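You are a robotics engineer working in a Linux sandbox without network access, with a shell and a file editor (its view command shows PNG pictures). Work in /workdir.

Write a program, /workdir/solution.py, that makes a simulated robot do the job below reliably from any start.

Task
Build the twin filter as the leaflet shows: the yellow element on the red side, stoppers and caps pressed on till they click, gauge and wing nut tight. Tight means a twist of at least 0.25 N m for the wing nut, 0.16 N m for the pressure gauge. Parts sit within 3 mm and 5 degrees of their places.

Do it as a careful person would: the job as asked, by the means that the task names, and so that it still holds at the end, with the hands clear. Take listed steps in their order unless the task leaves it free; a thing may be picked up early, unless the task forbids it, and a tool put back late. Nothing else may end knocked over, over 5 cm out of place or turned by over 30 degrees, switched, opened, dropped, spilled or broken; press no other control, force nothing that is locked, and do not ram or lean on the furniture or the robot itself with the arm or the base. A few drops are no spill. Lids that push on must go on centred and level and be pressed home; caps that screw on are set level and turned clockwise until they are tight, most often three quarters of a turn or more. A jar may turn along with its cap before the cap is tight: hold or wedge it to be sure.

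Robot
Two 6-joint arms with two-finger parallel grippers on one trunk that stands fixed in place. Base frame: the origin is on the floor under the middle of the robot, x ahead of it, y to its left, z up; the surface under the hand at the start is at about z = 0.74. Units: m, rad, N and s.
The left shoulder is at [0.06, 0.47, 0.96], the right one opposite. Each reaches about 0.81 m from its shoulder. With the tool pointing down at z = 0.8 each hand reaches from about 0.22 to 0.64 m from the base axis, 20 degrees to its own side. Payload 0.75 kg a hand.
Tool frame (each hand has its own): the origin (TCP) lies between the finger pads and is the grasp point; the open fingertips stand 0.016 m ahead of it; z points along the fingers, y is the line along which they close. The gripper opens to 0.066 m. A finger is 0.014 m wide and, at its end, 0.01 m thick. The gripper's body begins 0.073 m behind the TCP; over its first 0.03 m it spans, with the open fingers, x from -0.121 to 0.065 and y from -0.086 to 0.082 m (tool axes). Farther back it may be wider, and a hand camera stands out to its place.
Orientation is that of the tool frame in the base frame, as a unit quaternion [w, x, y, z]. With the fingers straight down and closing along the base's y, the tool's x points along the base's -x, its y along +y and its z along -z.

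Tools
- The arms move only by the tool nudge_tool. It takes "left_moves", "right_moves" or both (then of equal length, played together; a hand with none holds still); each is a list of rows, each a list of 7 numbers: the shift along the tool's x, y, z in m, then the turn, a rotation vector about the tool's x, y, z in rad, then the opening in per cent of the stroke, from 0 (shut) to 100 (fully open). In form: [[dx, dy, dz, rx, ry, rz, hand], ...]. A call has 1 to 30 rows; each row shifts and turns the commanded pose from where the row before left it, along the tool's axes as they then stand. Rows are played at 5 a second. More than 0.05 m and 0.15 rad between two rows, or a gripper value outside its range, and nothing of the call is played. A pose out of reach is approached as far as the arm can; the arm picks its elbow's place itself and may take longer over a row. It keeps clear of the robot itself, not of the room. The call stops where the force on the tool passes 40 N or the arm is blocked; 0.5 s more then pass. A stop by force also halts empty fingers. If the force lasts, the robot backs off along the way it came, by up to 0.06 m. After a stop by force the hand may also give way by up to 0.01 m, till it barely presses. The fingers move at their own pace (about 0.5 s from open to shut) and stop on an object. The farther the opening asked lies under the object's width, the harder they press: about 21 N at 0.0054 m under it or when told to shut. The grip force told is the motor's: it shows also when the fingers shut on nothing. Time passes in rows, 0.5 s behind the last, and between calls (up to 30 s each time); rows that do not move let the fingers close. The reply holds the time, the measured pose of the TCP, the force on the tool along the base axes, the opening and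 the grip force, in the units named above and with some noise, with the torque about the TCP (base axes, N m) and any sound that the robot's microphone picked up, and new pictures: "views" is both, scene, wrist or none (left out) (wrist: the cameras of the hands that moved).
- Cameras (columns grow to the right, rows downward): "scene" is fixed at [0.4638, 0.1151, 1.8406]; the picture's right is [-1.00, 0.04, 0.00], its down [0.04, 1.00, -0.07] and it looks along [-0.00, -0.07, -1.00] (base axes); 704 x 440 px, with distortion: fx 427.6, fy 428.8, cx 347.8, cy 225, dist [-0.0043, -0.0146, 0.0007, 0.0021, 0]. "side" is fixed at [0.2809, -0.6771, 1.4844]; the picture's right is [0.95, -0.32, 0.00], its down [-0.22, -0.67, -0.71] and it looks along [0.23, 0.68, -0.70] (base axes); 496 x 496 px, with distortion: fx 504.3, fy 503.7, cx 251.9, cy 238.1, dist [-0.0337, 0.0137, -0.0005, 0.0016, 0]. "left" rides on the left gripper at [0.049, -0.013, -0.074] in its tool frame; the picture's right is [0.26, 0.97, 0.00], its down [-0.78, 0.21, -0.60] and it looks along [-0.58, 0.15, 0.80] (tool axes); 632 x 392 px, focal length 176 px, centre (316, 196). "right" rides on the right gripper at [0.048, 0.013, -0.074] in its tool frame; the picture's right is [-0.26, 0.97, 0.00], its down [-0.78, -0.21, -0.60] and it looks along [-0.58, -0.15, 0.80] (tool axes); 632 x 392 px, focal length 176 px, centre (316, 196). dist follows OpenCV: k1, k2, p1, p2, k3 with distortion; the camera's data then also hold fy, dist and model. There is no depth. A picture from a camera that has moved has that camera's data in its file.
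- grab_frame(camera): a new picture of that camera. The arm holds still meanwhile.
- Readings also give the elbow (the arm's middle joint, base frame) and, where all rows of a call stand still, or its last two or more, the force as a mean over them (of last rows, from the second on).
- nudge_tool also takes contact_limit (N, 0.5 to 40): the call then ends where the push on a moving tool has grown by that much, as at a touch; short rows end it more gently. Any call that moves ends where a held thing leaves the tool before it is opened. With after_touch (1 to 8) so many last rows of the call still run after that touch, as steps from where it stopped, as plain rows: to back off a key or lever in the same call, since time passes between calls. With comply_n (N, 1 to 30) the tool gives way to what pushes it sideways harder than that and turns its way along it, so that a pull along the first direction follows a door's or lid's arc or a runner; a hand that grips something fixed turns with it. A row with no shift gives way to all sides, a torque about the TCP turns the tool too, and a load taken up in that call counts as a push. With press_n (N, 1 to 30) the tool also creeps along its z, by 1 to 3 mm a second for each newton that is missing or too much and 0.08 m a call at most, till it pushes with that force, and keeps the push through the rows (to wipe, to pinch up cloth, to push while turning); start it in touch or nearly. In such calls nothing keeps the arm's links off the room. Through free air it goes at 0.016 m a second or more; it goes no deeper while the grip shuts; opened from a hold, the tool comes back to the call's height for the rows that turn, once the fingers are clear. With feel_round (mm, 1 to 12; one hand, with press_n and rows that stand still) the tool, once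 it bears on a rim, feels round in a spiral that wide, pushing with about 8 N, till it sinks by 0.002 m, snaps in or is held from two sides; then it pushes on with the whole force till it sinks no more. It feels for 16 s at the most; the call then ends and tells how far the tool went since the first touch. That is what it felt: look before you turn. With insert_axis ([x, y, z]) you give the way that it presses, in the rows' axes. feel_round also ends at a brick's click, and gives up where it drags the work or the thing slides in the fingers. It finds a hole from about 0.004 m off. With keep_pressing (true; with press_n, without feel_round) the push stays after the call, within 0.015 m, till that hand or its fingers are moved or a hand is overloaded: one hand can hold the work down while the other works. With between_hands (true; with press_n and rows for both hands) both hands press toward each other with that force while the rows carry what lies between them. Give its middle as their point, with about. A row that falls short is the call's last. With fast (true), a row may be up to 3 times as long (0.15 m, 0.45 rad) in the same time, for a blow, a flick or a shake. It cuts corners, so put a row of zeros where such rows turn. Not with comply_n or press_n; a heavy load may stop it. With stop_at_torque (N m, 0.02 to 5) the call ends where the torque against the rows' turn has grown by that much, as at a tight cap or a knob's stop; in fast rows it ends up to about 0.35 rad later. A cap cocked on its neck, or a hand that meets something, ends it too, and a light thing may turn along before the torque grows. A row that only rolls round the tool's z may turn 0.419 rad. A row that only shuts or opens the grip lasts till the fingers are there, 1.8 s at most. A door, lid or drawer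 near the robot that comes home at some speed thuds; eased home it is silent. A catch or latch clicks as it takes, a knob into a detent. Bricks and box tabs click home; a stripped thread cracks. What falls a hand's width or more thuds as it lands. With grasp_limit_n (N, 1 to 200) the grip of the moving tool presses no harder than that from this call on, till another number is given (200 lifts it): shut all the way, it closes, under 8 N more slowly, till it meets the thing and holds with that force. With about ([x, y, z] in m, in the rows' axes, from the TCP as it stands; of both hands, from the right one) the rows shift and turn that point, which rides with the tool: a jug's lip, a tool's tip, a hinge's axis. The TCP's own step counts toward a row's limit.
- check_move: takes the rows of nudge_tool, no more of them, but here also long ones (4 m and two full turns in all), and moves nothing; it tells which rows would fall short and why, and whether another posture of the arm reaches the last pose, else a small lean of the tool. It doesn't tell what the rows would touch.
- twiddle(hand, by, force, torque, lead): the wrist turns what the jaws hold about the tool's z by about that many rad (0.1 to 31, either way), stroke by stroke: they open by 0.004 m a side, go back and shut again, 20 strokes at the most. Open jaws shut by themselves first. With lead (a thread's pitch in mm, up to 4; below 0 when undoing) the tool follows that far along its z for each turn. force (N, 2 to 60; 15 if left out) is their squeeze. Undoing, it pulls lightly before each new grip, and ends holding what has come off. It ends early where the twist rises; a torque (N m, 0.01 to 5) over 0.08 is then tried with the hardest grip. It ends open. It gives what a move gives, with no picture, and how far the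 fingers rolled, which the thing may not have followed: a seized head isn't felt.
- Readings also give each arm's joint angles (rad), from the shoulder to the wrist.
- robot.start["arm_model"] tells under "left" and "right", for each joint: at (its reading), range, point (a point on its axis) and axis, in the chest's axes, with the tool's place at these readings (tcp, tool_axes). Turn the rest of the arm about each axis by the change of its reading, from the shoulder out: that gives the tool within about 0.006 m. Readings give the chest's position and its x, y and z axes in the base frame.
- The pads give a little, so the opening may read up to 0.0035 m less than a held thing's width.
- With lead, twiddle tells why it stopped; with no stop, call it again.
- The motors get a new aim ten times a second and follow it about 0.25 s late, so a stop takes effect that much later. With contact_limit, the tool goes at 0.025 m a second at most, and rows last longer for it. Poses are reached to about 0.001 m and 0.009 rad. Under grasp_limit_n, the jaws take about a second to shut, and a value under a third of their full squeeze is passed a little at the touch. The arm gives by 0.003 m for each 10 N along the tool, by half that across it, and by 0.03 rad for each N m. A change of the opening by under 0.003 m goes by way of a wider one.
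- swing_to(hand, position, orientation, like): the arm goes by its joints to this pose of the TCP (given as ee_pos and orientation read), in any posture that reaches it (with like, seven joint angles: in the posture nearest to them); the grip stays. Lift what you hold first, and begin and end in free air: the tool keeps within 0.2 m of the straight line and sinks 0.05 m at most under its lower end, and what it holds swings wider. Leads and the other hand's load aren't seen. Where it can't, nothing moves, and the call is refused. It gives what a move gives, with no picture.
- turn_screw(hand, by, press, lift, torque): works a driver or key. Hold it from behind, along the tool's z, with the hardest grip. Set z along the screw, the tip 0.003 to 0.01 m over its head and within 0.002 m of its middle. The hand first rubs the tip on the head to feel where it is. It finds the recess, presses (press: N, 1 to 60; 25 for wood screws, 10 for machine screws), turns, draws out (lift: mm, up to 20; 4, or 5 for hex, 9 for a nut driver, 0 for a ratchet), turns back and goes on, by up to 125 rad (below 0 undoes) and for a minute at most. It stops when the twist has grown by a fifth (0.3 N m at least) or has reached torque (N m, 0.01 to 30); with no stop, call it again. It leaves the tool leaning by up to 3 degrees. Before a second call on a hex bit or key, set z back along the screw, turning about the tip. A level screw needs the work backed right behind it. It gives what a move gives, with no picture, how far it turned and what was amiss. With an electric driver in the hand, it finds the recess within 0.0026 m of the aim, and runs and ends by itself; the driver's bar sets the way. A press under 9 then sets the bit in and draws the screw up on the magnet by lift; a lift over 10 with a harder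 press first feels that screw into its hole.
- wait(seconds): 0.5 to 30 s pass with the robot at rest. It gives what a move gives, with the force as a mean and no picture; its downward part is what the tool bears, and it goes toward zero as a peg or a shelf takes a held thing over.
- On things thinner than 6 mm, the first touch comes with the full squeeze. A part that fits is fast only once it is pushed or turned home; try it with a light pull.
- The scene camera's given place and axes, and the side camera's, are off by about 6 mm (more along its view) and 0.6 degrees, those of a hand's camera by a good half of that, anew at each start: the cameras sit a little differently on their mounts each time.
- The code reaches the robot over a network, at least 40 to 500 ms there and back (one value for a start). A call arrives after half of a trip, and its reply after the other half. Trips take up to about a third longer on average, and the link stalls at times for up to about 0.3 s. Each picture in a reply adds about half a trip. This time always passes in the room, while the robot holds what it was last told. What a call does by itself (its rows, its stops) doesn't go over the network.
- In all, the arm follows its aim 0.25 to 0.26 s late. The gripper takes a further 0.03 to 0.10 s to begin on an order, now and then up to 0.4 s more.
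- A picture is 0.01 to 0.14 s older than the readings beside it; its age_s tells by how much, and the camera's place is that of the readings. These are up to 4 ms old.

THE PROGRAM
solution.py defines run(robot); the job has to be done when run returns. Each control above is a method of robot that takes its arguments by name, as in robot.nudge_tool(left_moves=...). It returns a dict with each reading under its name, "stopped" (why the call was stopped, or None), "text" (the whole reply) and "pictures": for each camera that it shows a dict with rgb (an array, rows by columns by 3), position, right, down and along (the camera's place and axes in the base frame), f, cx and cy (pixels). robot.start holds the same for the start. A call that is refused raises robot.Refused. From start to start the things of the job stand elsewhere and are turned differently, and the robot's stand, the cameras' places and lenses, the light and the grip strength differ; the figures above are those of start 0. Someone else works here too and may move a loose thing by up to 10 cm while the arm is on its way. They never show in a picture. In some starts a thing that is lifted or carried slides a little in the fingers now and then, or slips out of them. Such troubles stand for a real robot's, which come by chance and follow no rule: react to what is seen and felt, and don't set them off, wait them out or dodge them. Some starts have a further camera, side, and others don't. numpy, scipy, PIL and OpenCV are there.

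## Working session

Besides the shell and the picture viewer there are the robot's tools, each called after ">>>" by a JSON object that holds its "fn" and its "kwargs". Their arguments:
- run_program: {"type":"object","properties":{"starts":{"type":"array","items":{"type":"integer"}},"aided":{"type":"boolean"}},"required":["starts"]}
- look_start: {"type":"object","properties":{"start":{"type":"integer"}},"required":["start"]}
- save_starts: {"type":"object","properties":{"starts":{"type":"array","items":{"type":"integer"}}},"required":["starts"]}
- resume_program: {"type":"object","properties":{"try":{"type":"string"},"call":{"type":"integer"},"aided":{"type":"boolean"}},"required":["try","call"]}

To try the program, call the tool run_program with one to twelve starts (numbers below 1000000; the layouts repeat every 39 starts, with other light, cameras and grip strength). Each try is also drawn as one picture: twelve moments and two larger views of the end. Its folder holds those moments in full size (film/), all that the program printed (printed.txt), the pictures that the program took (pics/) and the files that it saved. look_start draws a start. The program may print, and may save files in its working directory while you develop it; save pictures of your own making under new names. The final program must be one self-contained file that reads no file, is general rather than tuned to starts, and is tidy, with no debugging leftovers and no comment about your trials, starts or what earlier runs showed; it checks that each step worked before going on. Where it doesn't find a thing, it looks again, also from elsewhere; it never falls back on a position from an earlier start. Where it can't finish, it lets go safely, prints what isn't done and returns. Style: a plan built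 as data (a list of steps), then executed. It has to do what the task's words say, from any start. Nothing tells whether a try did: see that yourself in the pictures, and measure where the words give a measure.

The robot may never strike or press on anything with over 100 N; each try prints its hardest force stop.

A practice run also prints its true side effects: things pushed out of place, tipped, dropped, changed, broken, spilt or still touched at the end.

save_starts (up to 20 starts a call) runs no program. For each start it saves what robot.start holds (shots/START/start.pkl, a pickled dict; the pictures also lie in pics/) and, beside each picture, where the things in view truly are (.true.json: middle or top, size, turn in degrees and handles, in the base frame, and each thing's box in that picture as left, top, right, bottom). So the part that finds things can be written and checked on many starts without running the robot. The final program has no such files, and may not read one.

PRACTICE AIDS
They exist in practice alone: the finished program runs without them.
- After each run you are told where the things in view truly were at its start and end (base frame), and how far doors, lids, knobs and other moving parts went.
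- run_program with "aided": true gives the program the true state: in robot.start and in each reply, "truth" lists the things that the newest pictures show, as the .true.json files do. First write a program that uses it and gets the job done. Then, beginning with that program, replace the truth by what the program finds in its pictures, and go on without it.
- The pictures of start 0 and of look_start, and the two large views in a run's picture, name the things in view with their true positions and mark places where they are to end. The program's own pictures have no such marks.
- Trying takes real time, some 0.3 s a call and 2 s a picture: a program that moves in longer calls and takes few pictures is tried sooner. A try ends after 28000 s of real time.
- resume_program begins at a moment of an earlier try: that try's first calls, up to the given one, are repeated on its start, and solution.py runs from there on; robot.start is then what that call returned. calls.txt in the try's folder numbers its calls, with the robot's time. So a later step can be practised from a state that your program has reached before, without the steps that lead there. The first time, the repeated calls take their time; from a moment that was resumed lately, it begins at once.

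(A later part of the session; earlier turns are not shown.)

```bash
cd /workdir && cat src/a_geometry.py src/b_shapes.py src/c_arm.py
```

```text
import math
from copy import copy
from dataclasses import dataclass
from functools import lru_cache
from itertools import combinations

import cv2
import numpy as np
from scipy.sparse.csgraph import dijkstra
from scipy.spatial import ConvexHull
from scipy.spatial.transform import Rotation

MM = 0.001
DEG = math.pi / 180
UP = np.array([0.0, 0.0, 1.0])
TABLE = 0.74
SIDES = ("left", "right")


# ---------------------------------------------------------------- rigid motions

def rot(vector):
    return cv2.Rodrigues(np.asarray(vector, float).reshape(3, 1))[0]


def rotvec(matrix):
    return Rotation.from_matrix(matrix).as_rotvec()


def rot_z(angle):
    c, s = math.cos(angle), math.sin(angle)
    return np.array([[c, -s, 0], [s, c, 0], [0, 0, 1]])


def frame(origin=(0, 0, 0), axes=None):
    pose = np.eye(4)
    pose[:3, 3] = origin
    if axes is not None:
        pose[:3, :3] = axes
    return pose


def inverse(pose):
    return frame(-pose[:3, :3].T @ pose[:3, 3], pose[:3, :3].T)


def apply(pose, points):
    return np.asarray(points, float) @ pose[:3, :3].T + pose[:3, 3]


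def shifted(pose, shift):
    return frame(pose[:3, 3] + shift, pose[:3, :3])


def nudged(pose, twist):
    """The pose shifted by twist[:3] and turned about its own origin by twist[3:]."""
    return frame(pose[:3, 3] + twist[:3], rot(twist[3:]) @ pose[:3, :3])


def offset(start, end):
    """The twist that takes start to end, see nudged."""
    return np.r_[end[:3, 3] - start[:3, 3], rotvec(end[:3, :3] @ start[:3, :3].T)]


def norm(vector):
    return float(np.linalg.norm(vector))


def unit(vector):
    return np.asarray(vector, float) / max(norm(vector), 1e-12)


def skew(v):
    return np.array([[0, -v[2], v[1]], [v[2], 0, -v[0]], [-v[1], v[0], 0.0]])


def lever(arm):
    """Maps a twist about one point to the same motion about a point that lies arm away."""
    matrix = np.eye(6)
    matrix[:3, 3:] = -skew(arm)
    return matrix


def turn_between(start, end):
    """The smallest turn, as a rotation vector, that takes one direction to the other."""
    axis = np.cross(start, end)
    return unit(axis) * math.atan2(norm(axis), float(np.dot(start, end)))


def wrap(angle, period=2 * math.pi):
    return (angle + period / 2) % period - period / 2


def heading(vector):
    return math.atan2(vector[1], vector[0])


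def tilt(pose):
    return math.acos(max(-1.0, min(1.0, pose[2, 2])))


def spread(shift, turn):
    """The covariance of a twist, from standard deviations in mm and degrees."""
    return np.diag(np.r_[np.broadcast_to(shift, 3) * MM, np.broadcast_to(turn, 3) * DEG] ** 2)
from a_geometry import *  #dev


# ---------------------------------------------------------------- shapes

class Shape:
    """A body of upright round and convex pieces. Sizes are given in mm.

    rounds: (x, y, radius, bore radius, bottom, top); slabs: (outline, bottom, top), the
    outline counter-clockwise; marks: polylines that show as edges but hide nothing;
    lumps: corner lists of convex pieces that hide but show no edges.
    """

    def __init__(self, rounds=(), slabs=(), marks=(), lumps=(), pitch=3.0):
        self.rounds = np.array(rounds, float).reshape(-1, 6) * MM
        self.slabs = [(np.array(outline, float) * MM, low * MM, high * MM) for outline, low, high in slabs]
        self.pitch = pitch * MM
        lines, circles = [np.array(mark, float) * MM for mark in marks], []
        for outline, low, high in self.slabs:
            loop = np.vstack([outline, outline[:1]])
            lines += [np.c_[loop, np.full(len(loop), z)] for z in (low, high)]
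            lines += [np.array([[x, y, low], [x, y, high]]) for x, y in outline if high - low > 2 * self.pitch]
        for x, y, radius, bore, low, high in self.rounds:
            heights = (low, high) if high - low > 1.5 * MM else (high,)
            circles += [(x, y, r, z) for r in (radius, bore) if r > 0 for z in heights]
        samples = [self.along(a, b) for line in lines for a, b in zip(line, line[1:])]
        samples += [self.around(*circle) for circle in circles]
        self.points = np.vstack([points for points, _ in samples])
        self.tangents = np.vstack([tangents for _, tangents in samples])
        self.low, self.high = self.points.min(0), self.points.max(0)
        self.middle = (self.low + self.high) / 2
        self.reach = float(np.linalg.norm(self.points - self.middle, axis=1).max())
        self.lumps = [np.array(lump, float) * MM for lump in lumps]
        hulls = [np.unique(ConvexHull(lump).equations.round(7), axis=0) for lump in self.lumps]
        pieces = [self.faces(*slab) for slab in self.slabs] + [(hull[:, :3], -hull[:, 3]) for hull in hulls]
        self.normals = np.vstack([normals for normals, _ in pieces] + [np.zeros((0, 3))])
        self.limits = np.concatenate([limits for _, limits in pieces] + [[]])[:, None]
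        self.pieces = np.cumsum([0] + [len(limits) for _, limits in pieces])[:-1]

    def along(self, start, end):
        count = max(1, int(norm(end - start) / self.pitch / 1.5))
        share = (np.arange(count)[:, None] + 0.5) / count
        return start + share * (end - start), np.tile(unit(end - start), (count, 1))

    def around(self, x, y, radius, z):
        count = max(12, int(2 * math.pi * radius / self.pitch))
        angle = np.arange(count) * 2 * math.pi / count
        cos, sin = np.cos(angle), np.sin(angle)
        return np.c_[x + radius * cos, y + radius * sin, np.full(count, z)], np.c_[-sin, cos, 0 * cos]

    @staticmethod
    def faces(outline, low, high):
        side = np.roll(outline, -1, 0) - outline
        normals = np.c_[side[:, 1], -side[:, 0], np.zeros(len(side))] / np.linalg.norm(side, axis=1)[:, None]
        return np.vstack([normals, UP, -UP]), np.r_[(normals[:, :2] * outline).sum(1), high, -low]

    def edges(self, eye):
        """Points and tangents of all edges, the round pieces' outlines from this eye included."""
        points, tangents = [self.points], [self.tangents]
        for x, y, radius, _, low, high in self.rounds:
            if high - low < 3.5 * MM:
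                continue
            away = eye[:2] - (x, y)
            half = math.acos(min(1.0, radius / max(norm(away), 1e-6)))
            for angle in (heading(away) - half, heading(away) + half):
                foot = np.array([x + radius * math.cos(angle), y + radius * math.sin(angle), low])
                line = self.along(foot, foot + UP * (high - low))
                points.append(line[0])
                tangents.append(line[1])
        return np.vstack(points), np.vstack(tangents)

    def hides(self, points, eye, grow=-0.3 * MM):
        """Which of the points the body, grown by that much, hides from the eye."""
        ray = eye - points
        ray = np.where(np.abs(ray) < 1e-9, 1e-9, ray)
        hidden = np.zeros(len(points), bool)
        if len(self.pieces):
            rate = self.normals @ ray.T + 1e-13
            step = (self.limits + grow - self.normals @ points.T) / rate
            enter = np.maximum.reduceat(np.where(rate < 0, step, 0), self.pieces)
            leave = np.minimum.reduceat(np.where(rate < 0, 1, step), self.pieces)
            hidden |= (np.minimum(leave, 1) > np.maximum(enter, 0)).any(0)
        if len(self.rounds):
            x, y, radius, bore, low, high = self.rounds.T[:, :, None]
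            dx, dy = points[:, 0] - x, points[:, 1] - y
            flat = ray[:, 0] ** 2 + ray[:, 1] ** 2
            nearest = -(dx * ray[:, 0] + dy * ray[:, 1]) / flat
            miss = (dx ** 2 + dy ** 2) / flat - nearest ** 2
            outer = np.sqrt(((radius + grow) ** 2 / flat - miss).clip(0))
            inner = np.sqrt((((bore > 0) * (bore - grow).clip(0)) ** 2 / flat - miss).clip(0))
            bottom, top = (low - grow - points[:, 2]) / ray[:, 2], (high + grow - points[:, 2]) / ray[:, 2]
            enter = np.maximum(np.minimum(bottom, top), nearest - outer).clip(0)
            leave = np.minimum(np.maximum(bottom, top), nearest + outer).clip(None, 1)
            hidden |= ((leave > enter) & ((enter < nearest - inner) | (leave > nearest + inner))).any(0)
        return hidden

    def distance(self, points):
        """How far each point lies from the body, bores counted as filled; below 0 inside."""
        best = np.full(len(points), 1.0)
        for piece in np.split(self.normals @ points.T - self.limits, self.pieces)[1:]:
            best = np.minimum(best, piece.max(0))
        for x, y, radius, _, low, high in self.rounds:
            side = np.hypot(points[:, 0] - x, points[:, 1] - y) - radius
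            end = np.maximum(low - points[:, 2], points[:, 2] - high)
            best = np.minimum(best, np.hypot(side.clip(0), end.clip(0)) + np.maximum(side, end).clip(None, 0))
        return best


def box(x0, x1, y0, y1, corner=0.0):
    if not corner:
        return [(x0, y0), (x1, y0), (x1, y1), (x0, y1)]
    c = corner
    return [(x0 + c, y0), (x1 - c, y0), (x1, y0 + c), (x1, y1 - c),
            (x1 - c, y1), (x0 + c, y1), (x0, y1 - c), (x0, y0 + c)]
from b_shapes import *  #dev


# ---------------------------------------------------------------- the arms

SHOULDER = np.array([0.06, 0.47, 0.0])
UPPER_ARM = np.array([0.0596, 0.0, 0.3])
FOREARM = 0.3
HAND = 0.1997
STROKE = 0.066
JOINT_LOW = np.array([-2.9, -1.7, 0.42, -2.9, 0.1, -2.97])
JOINT_HIGH = np.array([2.9, 1.17, 2.95, 2.9, 2.14, 2.97])
STIFFNESS = np.array([43.0, 265.0, 227.0, 10.0, 37.0, 10.4])
LINK_WEIGHTS = (7.8, 10.9, 11.3)
ROW_SHIFT, ROW_TURN, MOST_ROWS = 0.045, 0.14, 30


class Trouble(Exception):
    """A step did not go as planned; it may be tried again."""


class Lost(Trouble):
    """Things may no longer be where they were thought to be."""


def turns(axis, angles):
    """A stack of rotations about one of the coordinate axes."""
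    cos, sin = np.cos(angles), np.sin(angles)
    a, b = (axis + 1) % 3, (axis + 2) % 3
    stack = np.zeros(np.shape(angles) + (3, 3))
    stack[..., axis, axis] = 1
    stack[..., a, a], stack[..., a, b], stack[..., b, a], stack[..., b, b] = cos, -sin, sin, cos
    return stack


def frames(origins, axes):
    origins = np.asarray(origins, float)
    stack = np.zeros(np.broadcast_shapes(origins.shape[:-1], axes.shape[:-2]) + (4, 4))
    stack[..., :3, :3], stack[..., :3, 3], stack[..., 3, 3] = axes, origins, 1
    return stack


def pointing(azimuth, lean):
    """Tool axes for fingers that point down, leaning towards the azimuth, and close level."""
    return turns(2, azimuth) @ np.diag([-1.0, 1.0, -1.0]) @ turns(1, -np.asarray(lean, float))


class Linkage:
    """The geometry of one arm. Joint vectors and poses may come in stacks."""

    def __init__(self, root):
        self.root, self.shoulder = root, root[:3, 3]

    def links(self, joints):
        """Elbow, wrist, tool pose and the six joint axes."""
        chain, axes = self.root[:3, :3], []
        for index, axis in enumerate((2, 1, 1, 2, 1, 2)):
            chain = chain @ turns(axis, joints[..., index])
            axes.append(chain[..., axis])
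            if index == 1:
                elbow = self.shoulder + chain @ UPPER_ARM
        wrist = elbow + FOREARM * axes[3]
        return elbow, wrist, frames(wrist + HAND * axes[5], chain), np.stack(axes, -2)

    def forward(self, joints):
        return self.links(joints)[2]

    def inverse(self, poses):
        """Joint angles for tool poses, elbow up; a wrist out of reach gives a straight elbow."""
        poses = inverse(self.root) @ poses
        x, y, z = np.moveaxis(poses[..., :3, 3] - HAND * poses[..., :3, 2], -1, 0)
        upper, kink = norm(UPPER_ARM), math.atan2(UPPER_ARM[0], UPPER_ARM[2])
        bend = np.arccos(((x * x + y * y + z * z - upper ** 2 - FOREARM ** 2) / (2 * upper * FOREARM)).clip(-1, 1))
        waist = np.arctan2(y, x)
        lift = np.arctan2(np.hypot(x, y), z) - np.arctan2(FOREARM * np.sin(bend), upper + FOREARM * np.cos(bend))
        rest = np.swapaxes(turns(2, waist) @ turns(1, lift + bend), -1, -2) @ poses[..., :3, :3]
        return np.stack([waist, lift - kink, bend + kink, np.arctan2(rest[..., 1, 2], rest[..., 0, 2]),
                         np.arccos(rest[..., 2, 2].clip(-1, 1)), np.arctan2(rest[..., 2, 1], -rest[..., 2, 0])], -1)

    def jacobian(self, joints):
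        """The tool's twist for each joint's turn, one joint a column."""
        elbow, wrist, tool, axes = self.links(joints)
        pivots = np.array([self.shoulder, self.shoulder, elbow, wrist, wrist, wrist])
        return np.c_[np.cross(axes, tool[:3, 3] - pivots), axes].T

    def burden(self, joints):
        """The torque of the arm's own weight on each joint."""
        elbow, wrist, tool, axes = self.links(joints)
        pivots = np.array([self.shoulder, self.shoulder, elbow, wrist, wrist, wrist])
        centres = (0.24 * self.shoulder + 0.76 * elbow, (elbow + wrist) / 2, apply(tool, (-0.01, 0, -0.11)))
        torque = np.zeros(6)
        for centre, weight, carriers in zip(centres, LINK_WEIGHTS, (2, 3, 6)):
            torque[:carriers] -= weight * np.cross(axes, centre - pivots)[:carriers, 2]
        return torque


class Play:
    """Learns how far each joint's command has to lead the joint, for sag and for friction.

    The lead is: drift + sag * load + sense * (friction + growth * |load|). A Kalman filter keeps
    these terms, and with them the error of the commanded pose, which the robot does not tell.
    """

    def __init__(self):
        drift, sag = [0, 0, 5e-3, 0, 0, 0], [0, -0.5, -0.5, -0.1, -0.1, 0]
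        friction, growth = [3.5e-3, 12e-3, 4e-3, 3.5e-3, 4.5e-3, 3.5e-3], [0, 0.25, 0.3, 0.1, 0.1, 0]
        self.terms = np.r_[drift, sag, friction, growth]
        doubt = np.r_[[0.002] * 3, [0.01] * 3, [3e-3] * 6, [0.2] * 6, 1e-3, 4e-3, 3e-3, [1.5e-3] * 3, [0.1] * 6]
        self.cov = np.diag(doubt ** 2)

    @staticmethod
    def basis(load, sense):
        return np.hstack([np.eye(6), np.diag(load), np.diag(sense), np.diag(sense * np.abs(load))])

    def lead(self, load, sense):
        return self.basis(load, sense) @ self.terms

    def forget_command(self):
        self.cov[:6], self.cov[:, :6] = 0, 0
        self.cov[:6, :6] = spread(5, 1)

    def sure(self):
        return np.trace(self.cov[:3, :3]) < (6 * MM) ** 2

    def learn(self, lead, load, sense, travel, jacobian):
        """Takes in the lead seen after a free move; gives the twist by which the command is off."""
        self.cov[6:12, 6:12] += np.eye(6) * 3e-3 ** 2 * min(1.0, 0.02 + norm(travel))
        basis = self.basis(load, sense)
        rows = np.hstack([-np.linalg.inv(jacobian), basis])
        scatter = np.where(np.abs(travel) > 2e-3, 2e-3, 6e-3)
        gain = self.cov @ rows.T @ np.linalg.inv(rows @ self.cov @ rows.T + np.diag(scatter ** 2))
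        change = gain @ (lead - basis @ self.terms)
        self.cov -= gain @ rows @ self.cov
        self.terms += change[6:]
        return change[:6]


class Arm:
    """Moves one arm along joint paths. Joints and poses are the true ones: readings plus offsets."""

    def __init__(self, robot, side):
        self.robot, self.side = robot, side
        sign = 1 if side == "left" else -1
        self.linkage = self.nominal = Linkage(frame(np.round(robot.start["chest position"], 2) + SHOULDER * (1, sign, 1)))
        self.signs = np.array([-sign, 1, 1, -sign, 1, -sign])
        right, down = np.array([0.256 * sign, 0.9667, 0]), np.array([-0.7757, 0.2056 * sign, -0.5966])
        axes = Rotation.from_matrix(np.array([right, down, np.cross(right, down)]).T).as_matrix()
        self.mount = frame((0.0486, -0.013 * sign, -0.074), axes)
        self.offsets, self.sense, self.play = np.zeros(6), np.zeros(6), Play()
        self.jaws, self.heard = STROKE, []
        self.part = self.held = self.grasp = None
        self.take(robot.start)
        self.command = self.nominal.forward(self.read)

    def take(self, reply):
        self.reply = reply
        self.read = np.array(reply[self.side + "_joint angles"])[[0, 1, 3, 4, 5, 6]] * self.signs
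        self.opening, self.twist = reply[self.side + "_opening"], reply[self.side + "_ft_torque"][2]
        self.heard += [line for line in reply["text"].lower().splitlines() if line.startswith("heard")]

    @property
    def joints(self):
        return self.read + self.offsets

    @property
    def pose(self):
        return self.linkage.forward(self.joints)

    def solve(self, poses):
        return self.linkage.inverse(poses)

    def room(self, joints):
        """How far the joints are from the nearest end of their ranges; below 0 out of reach."""
        read = joints - self.offsets
        return np.minimum(np.minimum(read - JOINT_LOW, JOINT_HIGH - read).min(-1), joints[..., 2] - JOINT_LOW[2])

    def aim(self, joints, sense):
        """The joint command under which the arm comes to rest at these joints."""
        return joints - self.offsets + self.play.lead(self.linkage.burden(joints) / STIFFNESS, sense)

    def lag(self):
        """How far each joint stands behind its command, beyond its play."""
        return self.nominal.inverse(self.command) - self.aim(self.joints, self.sense)

    def send(self, aims, views="none", **options):
        """Plays joint commands as rows of tool moves; a stop ends them with Trouble."""
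        poses, last = [], self.command
        for goal in self.nominal.forward(np.array(aims)):
            twist = offset(last, goal)
            count = math.ceil(max(norm(twist[:3]) / ROW_SHIFT, norm(twist[3:]) / ROW_TURN, 1e-3))
            poses += [nudged(last, twist * (index + 1) / count) for index in range(count)]
            last = goal
        while poses:
            chain, poses = [self.command] + poses[:MOST_ROWS], poses[MOST_ROWS:]
            steps = [inverse(start) @ end for start, end in zip(chain, chain[1:])]
            rows = [np.r_[step[:3, 3], rotvec(step[:3, :3]), 100 * self.jaws / STROKE].tolist() for step in steps]
            try:
                self.take(self.robot.nudge_tool(**{self.side + "_moves": rows}, views=views, **options))
            except self.robot.Refused as refusal:
                raise Trouble(f"the {self.side} arm refused a move: {refusal}") from refusal
            self.command = chain[-1]
            if "out of reach" in self.reply["text"] and not self.reply["stopped"]:
                self.command = self.nominal.forward(self.aim(self.joints, self.sense))
                self.play.forget_command()
            if self.reply["stopped"]:
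                self.command, self.sense = self.nominal.forward(self.read), np.zeros(6)
                self.play.forget_command()
                raise Lost(f"the {self.side} arm was stopped: {self.reply['stopped']}")

    def follow(self, path, wrench=None, free=True, **options):
        """Goes through the joint waypoints, taking up each joint's play before it turns back.

        A wrench (force and torque about the TCP) is what the tool is to exert meanwhile.
        """
        start = here = self.joints
        aims = []
        for index, goal in enumerate(path):
            sense = np.where(np.abs(goal - here) > 1e-3, np.sign(goal - here), self.sense)
            if index == 0 and norm(sense - self.sense) > 0 and len(path) > 1:
                aims.append(self.aim(here, sense))
            self.sense, here = sense, goal
            aims.append(self.aim(goal, sense))
            if wrench is not None:
                aims[-1] += self.linkage.jacobian(goal).T @ wrench / STIFFNESS
        self.send(aims + aims[-1:] * 2, **options)
        if free and wrench is None and (np.abs(self.lag()).max() < 0.06 or not self.play.sure()):
            aimed, reach = self.nominal.inverse(self.command), self.command[:3, 3] - self.nominal.shoulder
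            twist = self.play.learn(aimed - self.read, self.linkage.burden(self.joints) / STIFFNESS, self.sense,
                                    self.joints - start, lever(-reach) @ self.nominal.jacobian(aimed))
            self.command = nudged(self.command, lever(reach) @ twist)

    def line(self, goal, pitch=0.01, start=None):
        """Joint waypoints for a straight move of the tool."""
        start = self.pose if start is None else start
        twist = offset(start, goal)
        count = math.ceil(max(norm(twist[:3]), 0.15 * norm(twist[3:]), 1e-6) / pitch)
        return self.solve(np.array([nudged(start, twist * (index + 1) / count) for index in range(count)]))

    def glide(self, goal, pitch=0.01, **options):
        path = self.line(goal, pitch)
        if self.room(path).min() < -0.06:
            raise Trouble(f"the {self.side} arm cannot reach that far")
        self.follow(path, **options)

    def lift(self, rise):
        """Goes straight up, as far as the arm can."""
        path = self.line(shifted(self.pose, UP * rise))
        path = path[np.cumprod(self.room(path) > min(-0.03, self.room(self.joints))).astype(bool)]
        if len(path):
            self.follow(path)

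    def settle(self, goal, within=0.8 * MM, point=(0, 0, 0), tries=6):
        """Corrects the pose till that point of the tool is where it should be; gives the miss."""
        for attempt in range(tries + 1):
            miss = norm(apply(goal, point) - apply(self.pose, point))
            if attempt == tries or (miss < within and norm(offset(self.pose, goal)[3:]) < 0.6 * DEG):
                return miss
            self.glide(goal)

    def stay(self, rows=1, **options):
        self.send([self.nominal.inverse(self.command)] * rows, **options)

    def grip(self, width, **options):
        """Opens or shuts the jaws where the arm stands and waits till they are there."""
        self.jaws = min(max(width, 0.0), STROKE)
        self.stay(3, **options)
```

```bash
cd /workdir && cat src/d_fitting.py src/e_parts.py
```

```text
from c_arm import *  #dev


# ---------------------------------------------------------------- pictures and edge fitting

def to_tones(rgb):
    """Brightness and two colour differences, scaled so that like steps count alike."""
    red, green, blue = np.moveaxis(np.sqrt(np.asarray(rgb, np.float32) + 12) * 16, -1, 0)
    return np.stack([(red + green + blue) / 3, (red - green) * 0.8, (red + green - 2 * blue) * 0.4], -1)


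class Picture:
    """One camera picture, made a plain pinhole view, with its edge maps.

    screens are the bodies (shape and pose) that may hide what is looked for.
    """

    BINS = 8

    def __init__(self, data):
        self.rgb = np.ascontiguousarray(data["rgb"])
        self.focal = np.array([data["f"], data.get("fy", data["f"])], float)
        self.centre = np.array([data["cx"], data["cy"]], float) - 0.5
        if "dist" in data:
            matrix = np.array([[self.focal[0], 0, self.centre[0]], [0, self.focal[1], self.centre[1]], [0, 0, 1]])
            self.rgb = cv2.undistort(self.rgb, matrix, np.array(data["dist"], float))
        axes = np.array([data["right"], data["down"], data["along"]], float).T
        self.pose = frame(data["position"], Rotation.from_matrix(axes).as_matrix())
        self.height, self.width = self.rgb.shape[:2]
        self.tones = cv2.GaussianBlur(to_tones(self.rgb), (0, 0), 0.6)
        self.maps, self.screens = {}, []

    def among(self, bodies, shape, pose):
        """The same picture, screened also by those of the bodies that may hide some of this one."""
        view, eye = copy(self), self.pose[:3, 3]
        way, view.screens = apply(pose, shape.middle) - eye, list(self.screens)
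        for other, other_pose in bodies:
            towards = apply(other_pose, other.middle) - eye
            sines = np.clip([shape.reach / norm(way), other.reach / norm(towards)], 0, 1)
            itself = other is shape and norm(way - towards) < 0.6 * shape.reach
            if not itself and math.acos(min(1.0, unit(way) @ unit(towards))) < np.arcsin(sines).sum():
                view.screens.append((other, other_pose))
        return view

    def pixels(self, local):
        """Pixels of points given in the camera's own frame."""
        return local[..., :2] / local[..., 2:].clip(5 * MM) * self.focal + self.centre

    def project(self, points):
        return self.pixels(apply(inverse(self.pose), points))

    def rays(self, pixels):
        flat = (np.asarray(pixels, float) - self.centre) / self.focal
        return np.concatenate([flat, np.ones(flat.shape[:-1] + (1,))], -1) @ self.pose[:3, :3].T

    def on_level(self, pixels, z):
        rays = self.rays(pixels)
        return self.pose[:3, 3] + rays * (z - self.pose[2, 3]) / rays[..., 2:].clip(None, -1e-3)

    def in_sight(self, points):
        """Which of the points lie in the picture and behind no screen."""
        local = apply(inverse(self.pose), points)
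        pixels = self.pixels(local)
        seen = (local[:, 2] > 0.015) & ((pixels > 3) & (pixels < (self.width - 4, self.height - 4))).all(1)
        for shape, pose in self.screens:
            if seen.any():
                back = inverse(pose)
                seen[seen] = ~shape.hides(apply(back, points[seen]), apply(back, self.pose[:3, 3]), 1.0 * MM)
        return seen

    def sample(self, maps, pixels, layers):
        """The maps' values at the pixels, each from its own layer."""
        column = (pixels[..., 0] + 0.5).astype(int).clip(0, self.width - 1)
        row = (pixels[..., 1] + 0.5).astype(int).clip(0, self.height - 1)
        return maps[layers, row, column].astype(np.float32)

    def direction(self, normals):
        return np.round(np.arctan2(normals[:, 1], normals[:, 0]) / math.pi * self.BINS).astype(int) % self.BINS

    def edges(self):
        """For each pixel, how clear an edge it is and the angle of that edge's normal."""
        if "edges" not in self.maps:
            gx, gy = (cv2.Sobel(self.tones, cv2.CV_32F, *order, scale=1 / 8) for order in ((1, 0), (0, 1)))
            xx, yy, xy = (gx * gx).sum(2), (gy * gy).sum(2), (gx * gy).sum(2)
            power = np.hypot(xx - yy, 2 * xy)
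            self.maps["edges"] = power / (power + 0.7 * cv2.blur(power, (7, 7)) + 9), np.arctan2(2 * xy, xx - yy) / 2
        return self.maps["edges"]

    def edge_map(self, slack):
        """For each edge direction, how well an edge within slack pixels agrees with it."""
        if slack not in self.maps:
            strength, angle = self.edges()
            kernel, layers = cv2.getStructuringElement(cv2.MORPH_ELLIPSE, (2 * slack + 1,) * 2), []
            for index in range(self.BINS):
                agreement = np.cos(2 * (angle - index * math.pi / self.BINS)).clip(0)
                wide = cv2.GaussianBlur(cv2.dilate(strength * agreement * agreement ** 2, kernel), (0, 0), 0.6 * slack)
                layers.append(wide - 0.5 * cv2.blur(wide, (25, 25)))
            self.maps[slack] = np.array(layers, np.float16)
        return self.maps[slack]

    def edge_peaks(self, pixels, normals, span):
        """Offsets and weights of the edges that cross each normal within span pixels."""
        steps = np.arange(-span - 1, span + 1.01, 0.5)
        line = pixels[:, None] + steps[:, None] * normals[:, None]
        across = normals[:, None, ::-1] * (1, -1)
        profile = sum(cv2.remap(self.tones, (line + side * across).astype(np.float32), None, cv2.INTER_LINEAR,
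                                borderMode=cv2.BORDER_REPLICATE) for side in (-1, 0, 1)) / 3
        slope = np.linalg.norm(profile[:, 2:] - profile[:, :-2], axis=2)
        before, here, after = slope[:, :-2], slope[:, 1:-1], slope[:, 2:]
        bend = (2 * here - before - after).clip(1e-6)
        offsets = steps[2:-2] + 0.25 * ((after - before) / bend).clip(-1, 1)
        weights = here ** 2 / (here ** 2 + 25 + 0.1 * slope.max(1, keepdims=True) ** 2)
        weights = weights * ((here > before) & (here >= after))
        best = np.argsort(-weights, axis=1)[:, :4]
        return np.take_along_axis(offsets, best, 1), np.take_along_axis(weights, best, 1)


@dataclass
class Fit:
    """A fitted pose, its covariance, the share of edge points found and how many were in view."""
    pose: np.ndarray
    cov: np.ndarray
    score: float
    count: int
    surprise: float = 0.0

    def merit(self):
        return (self.score - 0.3) * math.sqrt(self.count) - 0.03 * self.surprise


def visible_edges(picture, shape, pose):
    """The shape's edge points (turned, about its origin) in sight, with their pixels and normals."""
    eye = apply(inverse(pose), picture.pose[:3, 3])
    points, tangents = shape.edges(eye)
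    keep = np.flatnonzero(~shape.hides(points, eye))
    keep = keep[picture.in_sight(apply(pose, points[keep]))]
    pixels, ahead = picture.project(apply(pose, points[keep] + np.array([0, MM])[:, None, None] * tangents[keep]))
    normals = (ahead - pixels)[:, ::-1] * (1, -1) / np.linalg.norm(ahead - pixels, axis=1, keepdims=True).clip(1e-9)
    return points[keep] @ pose[:3, :3].T, pixels, normals


def pixel_rates(picture, pose, arms):
    """How the pixels of points at arms from the pose's origin move with a twist: (n, 2, 6)."""
    axes = picture.pose[:3, :3]
    local = (arms + pose[:3, 3] - picture.pose[:3, 3]) @ axes
    depth = local[:, 2, None, None]
    shift = (axes.T[:2] - (local[:, :2, None] / depth) * axes.T[2]) / depth * picture.focal[:, None]
    return np.concatenate([shift, np.cross(arms[:, None], shift)], 2)


def refine(pictures, shape, pose, prior, cov, blurs=(2.5, 1.5, 0.9, 0.6)):
    """Pulls the shape's edges onto the pictures' edges, held by a prior pose with covariance."""
    stiffness = np.linalg.inv(cov)
    firmness, score, count = stiffness, 0.0, 0
    for blur in blurs:
        rows, offsets, weights = [], [], []
        for picture in pictures:
            arms, pixels, normals = visible_edges(picture, shape, pose)
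            if len(arms):
                rows.append(np.einsum("ni,nij->nj", normals, pixel_rates(picture, pose, arms)))
                peaks = picture.edge_peaks(pixels, normals, math.ceil(2 * blur + 1))
                offsets.append(peaks[0])
                weights.append(peaks[1])
        if sum(map(len, rows)) < 8:
            return Fit(pose, cov, 0.0, 0)
        rows, offsets, weights = np.vstack(rows), np.vstack(offsets), np.vstack(weights)
        count, twist, pull = len(rows), np.zeros(6), offset(pose, prior)
        trust = min(1.0, math.sqrt(60 / count)) / max(blur, 0.8) ** 2
        for _ in range(4):
            match = weights * np.exp(-0.5 * ((offsets - (rows @ twist)[:, None]) / blur) ** 2)
            share = match / (match.sum(1, keepdims=True) + 0.2)
            firmness = stiffness + trust * (rows.T * share.sum(1)) @ rows
            twist = np.linalg.solve(firmness, trust * rows.T @ (share * offsets).sum(1) + stiffness @ pull)
        score = float((weights * np.exp(-0.5 * (offsets - (rows @ twist)[:, None]) ** 2 / 0.8)).max(1).mean())
        pose = nudged(pose, twist)
    error = offset(prior, pose)
    return Fit(pose, np.linalg.inv(firmness), score, count, float(error @ stiffness @ error))


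def edge_probes(pictures, shape, pose, most):
    """Up to most of the shape's edge points in sight, by picture: (picture, points, edge directions)."""
    seen = [(picture, *visible_edges(picture, shape, pose)) for picture in pictures]
    share, probes = min(1.0, most / max(1, sum(len(entry[1]) for entry in seen))), []
    for picture, arms, _, normals in seen:
        chosen = np.linspace(0, len(arms) - 1, round(share * len(arms))).astype(int)
        if len(chosen):
            probes.append((picture, arms[chosen], picture.direction(normals[chosen])))
    return probes


def rate_twists(probes, pose, twists, slack):
    """How well the probes meet edges after each twist of the pose, and their pixels then."""
    turnings = Rotation.from_rotvec(twists[:, 3:]).as_matrix().transpose(0, 2, 1)
    values, pixels = [], []
    for picture, arms, bins in probes:
        axes, origins = picture.pose[:3, :3], pose[:3, 3] + twists[:, :3] - picture.pose[:3, 3]
        pixels.append(picture.pixels(arms @ (turnings @ axes) + (origins @ axes)[:, None]))
        values.append(picture.sample(picture.edge_map(slack), pixels[-1], bins))
    return np.hstack(values).mean(1), np.hstack(pixels)


def likely_poses(pictures, shape, prior, cov, keep, tries):
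    """Tries many poses around the prior against the edge maps; gives the best that differ."""
    probes = edge_probes(pictures, shape, prior, 160)
    if sum(len(arms) for _, arms, _ in probes) < 8:
        return [prior]
    rng, root = np.random.default_rng(0), np.linalg.cholesky(cov)

    def rate(draws, slack):
        scores, pixels = rate_twists(probes, prior, draws @ root.T, slack)
        return scores - 0.003 * (draws ** 2).sum(1), pixels

    rates = np.vstack([pixel_rates(picture, prior, arms) for picture, arms, _ in probes]) @ root
    gains, ways = np.linalg.eigh(np.einsum("nij,nik->jk", rates, rates) / len(rates))
    draws = np.vstack([np.zeros(6), rng.normal(size=(tries, 6))])
    for slack, jitter in ((3, 2.5), (3, 1.5), (1, 0.8)):
        best = draws[np.argsort(-rate(draws, slack)[0])[:min(40, tries // 20)]]
        steps = np.minimum(0.5, jitter / np.sqrt(gains.clip(1e-9))) / 1.5
        draws = np.vstack([best, np.repeat(best, 12, 0) + (rng.normal(size=(len(best) * 12, 6)) * steps) @ ways.T])
    scores, pixels = rate(draws, 1)
    found = []
    for index in np.argsort(-scores)[:200]:
        if all(np.abs(pixels[index] - pixels[other]).mean() > 1.5 for other in found):
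            found.append(index)
            if len(found) == keep:
                break
    return [nudged(prior, root @ draws[index]) for index in found]


def locate(pictures, shape, prior, cov, keep=3, tries=1500):
    """The best fit of the shape near the prior pose."""
    starts = likely_poses(pictures, shape, prior, cov, keep, tries)
    return max((refine(pictures, shape, start, prior, cov) for start in starts), key=Fit.merit)


def track(pictures, shape, pose, close, wide):
    """The fit close to the pose, or one from the wider prior where that is clearly better."""
    near, far = locate(pictures, shape, pose, close, 2, 500), locate(pictures, shape, pose, wide)
    return (far, True) if far.score > near.score + 0.08 else (near, False)


def scan(picture, shape, area, yaws=(-math.pi, math.pi), keep=6):
    """Finds a large upright thing on the table anywhere in the area (x0, x1, y0, y1)."""
    spots = np.mgrid[area[0]:area[1]:0.012, area[2]:area[3]:0.012, TABLE:TABLE + 1].reshape(3, -1).T
    edges, axes, best = picture.edge_map(3), picture.pose[:3, :3], []
    local = ((spots - picture.pose[:3, 3]) @ axes).astype(np.float32)
    for yaw in np.arange(*yaws, 0.012 / shape.reach):
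        arms, _, normals = visible_edges(picture, shape, frame(spots.mean(0), rot_z(yaw)))
        chosen = np.linspace(0, len(arms) - 1, min(len(arms), 90)).astype(int)
        pixels = picture.pixels(local[:, None] + (arms[chosen] @ axes).astype(np.float32))
        scores = picture.sample(edges, pixels, picture.direction(normals[chosen])).mean(1)
        best += [(scores[index], frame(spots[index], rot_z(yaw))) for index in np.argsort(-scores)[:2]]
    poses = []
    for _, pose in sorted(best, key=lambda entry: -entry[0]):
        apart = [offset(pose, other) for other in poses]
        if len(poses) < keep and all(norm(twist[:3]) + shape.reach * norm(twist[3:]) > 0.03 for twist in apart):
            poses.append(pose)
    fits = [locate([picture], shape, pose, spread((8, 8, 10), (0.6, 0.6, 3)), keep=2, tries=500) for pose in poses]
    return max(fits, key=Fit.merit)
from d_fitting import *  #dev


# ---------------------------------------------------------------- the things of the job

def base_shape():
    rounds = [(0, 17.8, 3.6, 0, 29.8, 184.4), (0, -36, 11.6, 5.6, 29.8, 41.3)]
    marks = [[(x, -55.7, z) for x, z in ((-44.8, 11.9), (44.8, 11.9), (44.8, 24.2), (-44.8, 24.2), (-44.8, 11.9))]]
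    rim = [(0, 70), (69.4, 70), (69.4, 61.2), (76.8, 61.2), (76.8, 70), (111.7, 70), (122, 59.7), (122, 45.7),
           (113.2, 45.7), (113.2, 38.3), (122, 38.3), (122, 0)]
    for side in (-1, 1):
        rounds += [(58 * side, 17.8, *sizes) for sizes in ((20.7, 0, 29.8, 43.7), (18, 0, 46, 46), (7, 0, 46, 65.7))]
        rounds += [(82 * side, -36, *sizes) for sizes in ((15.7, 0, 29.8, 32.2), (7.05, 0, 32.2, 43.9), (5.5, 4, 46.3, 46.3))]
        marks += [[(x * side, y * half, 8) for x, y in rim] for half in (-1, 1)]
    plate = [(x, y, z) for x, y in box(-122, 122, -70, 70, 10.3) for z in (0, 7.6)]
    return Shape(rounds, [(box(-104.5, 104.5, -55.7, 51.8), 9.8, 29.8)], marks, [plate])


def board_shapes():
    """The two wooden boards that are fixed to the table beside the base."""
    posts = [(x, y, radius, bore, 8.8, 20.8) for x in (-45, 45) for y, radius, bore in ((30, 18.9, 0), (-45, 12.9, 8))]
    rests = [(box(x - 19, x + 19, y - 1.9, y + 1.9), 8.8, 14.8) for x in (-45, 45) for y in (10.5, 49.5)]
    pegs = [(-45, -35, 11.9, 5.1, 8.8, 20), (45, -35, 3, 0, 8.8, 15.2)]
    rails = [(box(x - 4.7, x + 4.7, 15, 64.6), 8.8, 18) for x in (-45, 45)]
    return (Shape(posts, [(box(-84.7, 84.7, -69.7, 69.7), 0.5, 8.8)] + rests),
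            Shape(pegs, [(box(-94.9, 94.9, -69.7, 69.7), 0.5, 8.8)] + rails))


def leaflet_shape():
    sheet = [(-208, 0, 4), (208, 0, 4), (208, 149, 261), (-208, 149, 261)]
    return Shape(marks=[sheet + sheet[:1]], lumps=[sheet + [(x, y, 0) for x in (-208, 208) for y in (0, 160)]], pitch=6)


@lru_cache(None)
def finger_shape(half_mm):
    """Both fingers, as they hide things from the hand's camera."""
    blade = [(8, 0, 16), (-1, 0, 16), (8, 2, 16), (-1, 2, 16), (19, 5, -37), (19, 23, -37), (-23, 6, -50),
             (-23, 25, -50), (19, 7, -58), (19, 25, -58), (-21, 7, -58), (-21, 25, -58)]
    knuckle = [(x, y, z) for x, z in ((19, -36), (27, -41), (30, -49), (27, -56), (19, -58)) for y in (5.5, 25)]
    root = [(x, y, z) for x in (-20, 20) for y in (7, 25) for z in (-58, -73)]
    lumps = [[(x, side * (half_mm + y), z) for x, y, z in lump] for lump in (blade, knuckle, root) for side in (-1, 1)]
    rail = [(x, y, z) for x in (-25, 22) for y in (-100, 100) for z in (-69, -90)]
    return Shape(marks=[[(8, half_mm, 16), (-1, half_mm, 16)]], lumps=lumps + [rail])


def circle(radius, z, x=0.0):
    angles = np.linspace(0, 2 * math.pi, max(12, int(1.5 * radius)) + 1)
    return [(x + radius * math.cos(angle), radius * math.sin(angle), z) for angle in angles]


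def turned(*pieces, bands=(), pitch=2.0):
    """A round part from its pieces (radius, bore, bottom, top) and the bands (radius, z) round it."""
    return Shape([(0, 0, *piece) for piece in pieces], marks=[circle(*band) for band in bands], pitch=pitch)


def nut_shape():
    wing = [(8, 2.9), (13.1, 4.4), (23.6, 14.2), (23.8, 23.8), (19.2, 27), (11.1, 21.9), (7.6, 13)]
    marks = [[(side * x, y, z) for x, z in wing] for side in (-1, 1) for y in (-2.45, 2.45)]
    marks += [[(side * x, y, z) for y in (-2.45, 2.45)] for side in (-1, 1) for x, z in wing[2:6]]
    lumps = [[(side * x, y, z) for x, z in wing for y in (-2.45, 2.45)] for side in (-1, 1)]
    return Shape([(0, 0, 8.7, 4.4, 0.7, 12.9)], marks=marks, lumps=lumps, pitch=1.5)


def yoke_shape():
    holes = [circle(radius, z, x) for x, radius in ((-58.1, 5.85), (0, 4.75), (58.1, 5.85)) for z in (0.4, 11.6)]
    return Shape(slabs=[(box(-75, 75, -12.9, 12.9), 0.4, 11.6)], marks=holes, pitch=2.0)


@dataclass(frozen=True)
class Grip:
    """A way to hold a part: its width there and how low the fingertips reach on it, in mm.

    With cant, the hand comes tipped sideways and the part rights itself between the pads.
    """
    width: float
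    tips: float
    along: float = 0.0
    azimuth: float = 0.0
    cant: float = 0.0
    cost: float = 0.0


@dataclass(frozen=True, eq=False)
class Kind:
    """A sort of part. Its origin lies under its middle as it stands; sizes are in mm.

    rests are the tilts about its x, in degrees, at which it can lie on a level surface.
    """
    name: str
    paints: str
    shape: Shape
    height: float
    grips: tuple
    rests: tuple
    count: int = 1
    round: bool = True
    reversible: bool = False


BASE, BOARDS, LEAFLET = base_shape(), board_shapes(), leaflet_shape()
BOARD_TOP, BLOCK_TOP = 9 * MM, 30 * MM
CAP_SHAPE = turned((11.87, 0, 0.7, 17.2), bands=((7.4, 0.7),), pitch=1.5)
ELEMENT_SHAPE = turned((16.7, 7.6, 0.5, 74.9), bands=((16.7, 5.5), (16.7, 70.4)))
ELEMENT_GRIPS = (Grip(34, 53), Grip(34, 35, cost=0.6))
GAUGE_SHAPE = turned((4.75, 0, 0.8, 8.9), (7.7, 0, 8.9, 17.6), (20, 0, 17.6, 33.7), (17.84, 0, 35, 35))
STOPPER_SHAPE = turned((7.1, 0, 1, 10.5), (15.96, 0, 10.5, 13.5), (7.64, 0, 13.5, 26.5), pitch=1.5)
TUBE_SHAPE = turned((24.8, 22.2, 1.2, 114.9), bands=((25.45, 23.3), (25.45, 81.8)), pitch=2.5)
LID_SHAPE = turned((21.35, 0, 2.5, 8.6), (26.25, 0, 8.6, 20.2), (4.7, 0, 20.2, 28.7))
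YOKE_GRIPS = (Grip(26, 2), Grip(26, 2, 18, cost=0.7), Grip(26, 2, -18, cost=0.7),
              Grip(26, 5, cant=10 * DEG, cost=3), Grip(26, 5, cant=-10 * DEG, cost=3))
NUT_GRIPS = (Grip(48, 14, azimuth=math.pi / 2), Grip(18, 5, cost=0.3))

GAUGE = Kind("pressure gauge", "black grey", GAUGE_SHAPE, 35, (Grip(40, 20),), (0, 48, 90, 180))
RED_CAP = Kind("red port cap", "red", CAP_SHAPE, 18, (Grip(24, 4.5),), (0, 90, 180))
BLUE_CAP = Kind("blue port cap", "blue", CAP_SHAPE, 18, (Grip(24, 4.5),), (0, 90, 180))
RING = Kind("seal ring", "black", turned((26.75, 21.8, 0.8, 4.6)), 5, (Grip(54, 0.6),), (0, 17), count=2,
            reversible=True)
YELLOW_ELEMENT = Kind("yellow filter element", "yellow", ELEMENT_SHAPE, 75, ELEMENT_GRIPS, (0, 90, 180))
WHITE_ELEMENT = Kind("white filter element", "grey", ELEMENT_SHAPE, 75, ELEMENT_GRIPS, (0, 90, 180))
STOPPER = Kind("green stopper", "green", STOPPER_SHAPE, 27, (Grip(16, 15.5), Grip(32, 6, cost=2)), (0, 46, 123, 180),
               count=2)
TUBE = Kind("polished tube", "black grey", TUBE_SHAPE, 115, (Grip(50, 92), Grip(50, 60, cost=0.6)), (0, 90), count=2)
LID = Kind("tube lid", "grey", LID_SHAPE, 30, (Grip(53, 8.5),), (0, 90, 157), count=2)
YOKE = Kind("blue yoke", "blue", yoke_shape(), 12, YOKE_GRIPS, (0, 90), round=False, reversible=True)
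NUT = Kind("wing nut", "yellow", nut_shape(), 27, NUT_GRIPS, (0, 90, 180), round=False)
EDGEWISE_YOKE = Kind("blue yoke", "blue", Shape(slabs=[(box(-75, 75, -5.6, 5.6), 0.4, 25.6)], pitch=2.0), 26,
                     tuple(Grip(53, 17, along, cost=abs(along) / 40) for along in (0, -25, 25)), (0,), round=False)
KINDS = (YOKE, RED_CAP, BLUE_CAP, YELLOW_ELEMENT, WHITE_ELEMENT, LID, GAUGE, STOPPER, TUBE, RING, NUT)


@dataclass(frozen=True)
class Step:
    """One step of the leaflet: a part, where its origin goes on the base and how it is put on.

    mouths are the heights over that place at which the part may catch on its way down, and rest the
    height at which it stops by itself, all in mm. onto is the kind of part that it sits on, where
    that is not the base; twist is the least twist of a screwed part.
    """
    name: str
    kind: Kind
    place: tuple
    way: str
    mouths: tuple
    rest: float = 0.0
    onto: Kind = None
    twist: float = 0.0

    @property
    def seat(self):
        return frame(np.array(self.place) * MM)


@dataclass(eq=False)
class Part:
    """One part as it is known. Once it is on the base it has its step and its pose on the base."""
    kind: Kind
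    pose: np.ndarray
    cov: np.ndarray
    step: Step = None
    on_base: np.ndarray = None
    done: bool = False
    doubted: bool = False

    @property
    def middle(self):
        return apply(self.pose, self.kind.shape.middle)

    @property
    def top(self):
        return apply(self.pose, self.kind.shape.points)[:, 2].max()


SEATS = (("red", -58), ("blue", 58))
PLAN = [
    Step("screw in the pressure gauge", GAUGE, (0, -36, 34.3), "screw", (7,), 3.3, twist=0.16),
    Step("press the red cap on the red port", RED_CAP, (-82, -36, 32.5), "press", (14,), 1.5),
    Step("press the blue cap on the blue port", BLUE_CAP, (82, -36, 32.5), "press", (14,), 1.5),
    *[Step(f"lay a seal ring on the {side} side", RING, (x, 17.8, 29.8), "lay", (39, 16), 2) for side, x in SEATS],
    Step("set the yellow element on the red side", YELLOW_ELEMENT, (-58, 17.8, 46), "lay", (22.5,)),
    Step("set the white element on the blue side", WHITE_ELEMENT, (58, 17.8, 46), "lay", (22.5,)),
    Step("press a stopper into the yellow element", STOPPER, (-58, 17.8, 111), "press", (10,), 1, YELLOW_ELEMENT),
    Step("press a stopper into the white element", STOPPER, (58, 17.8, 111), "press", (10,), 1, WHITE_ELEMENT),
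    *[Step(f"set a tube on the {side} side", TUBE, (x, 17.8, 34.8), "lay", (103, 11)) for side, x in SEATS],
    *[Step(f"put a lid on the {side} side", LID, (x, 17.8, 141.8), "lay", (8,), onto=TUBE) for side, x in SEATS],
    Step("lay the yoke over the rod and the lids", YOKE, (0, 17.8, 161.8), "lay", (22.6, 8.7)),
    Step("screw on the wing nut", NUT, (0, 17.8, 173.8), "screw", (10.6,), 7.5, twist=0.25),
]
```

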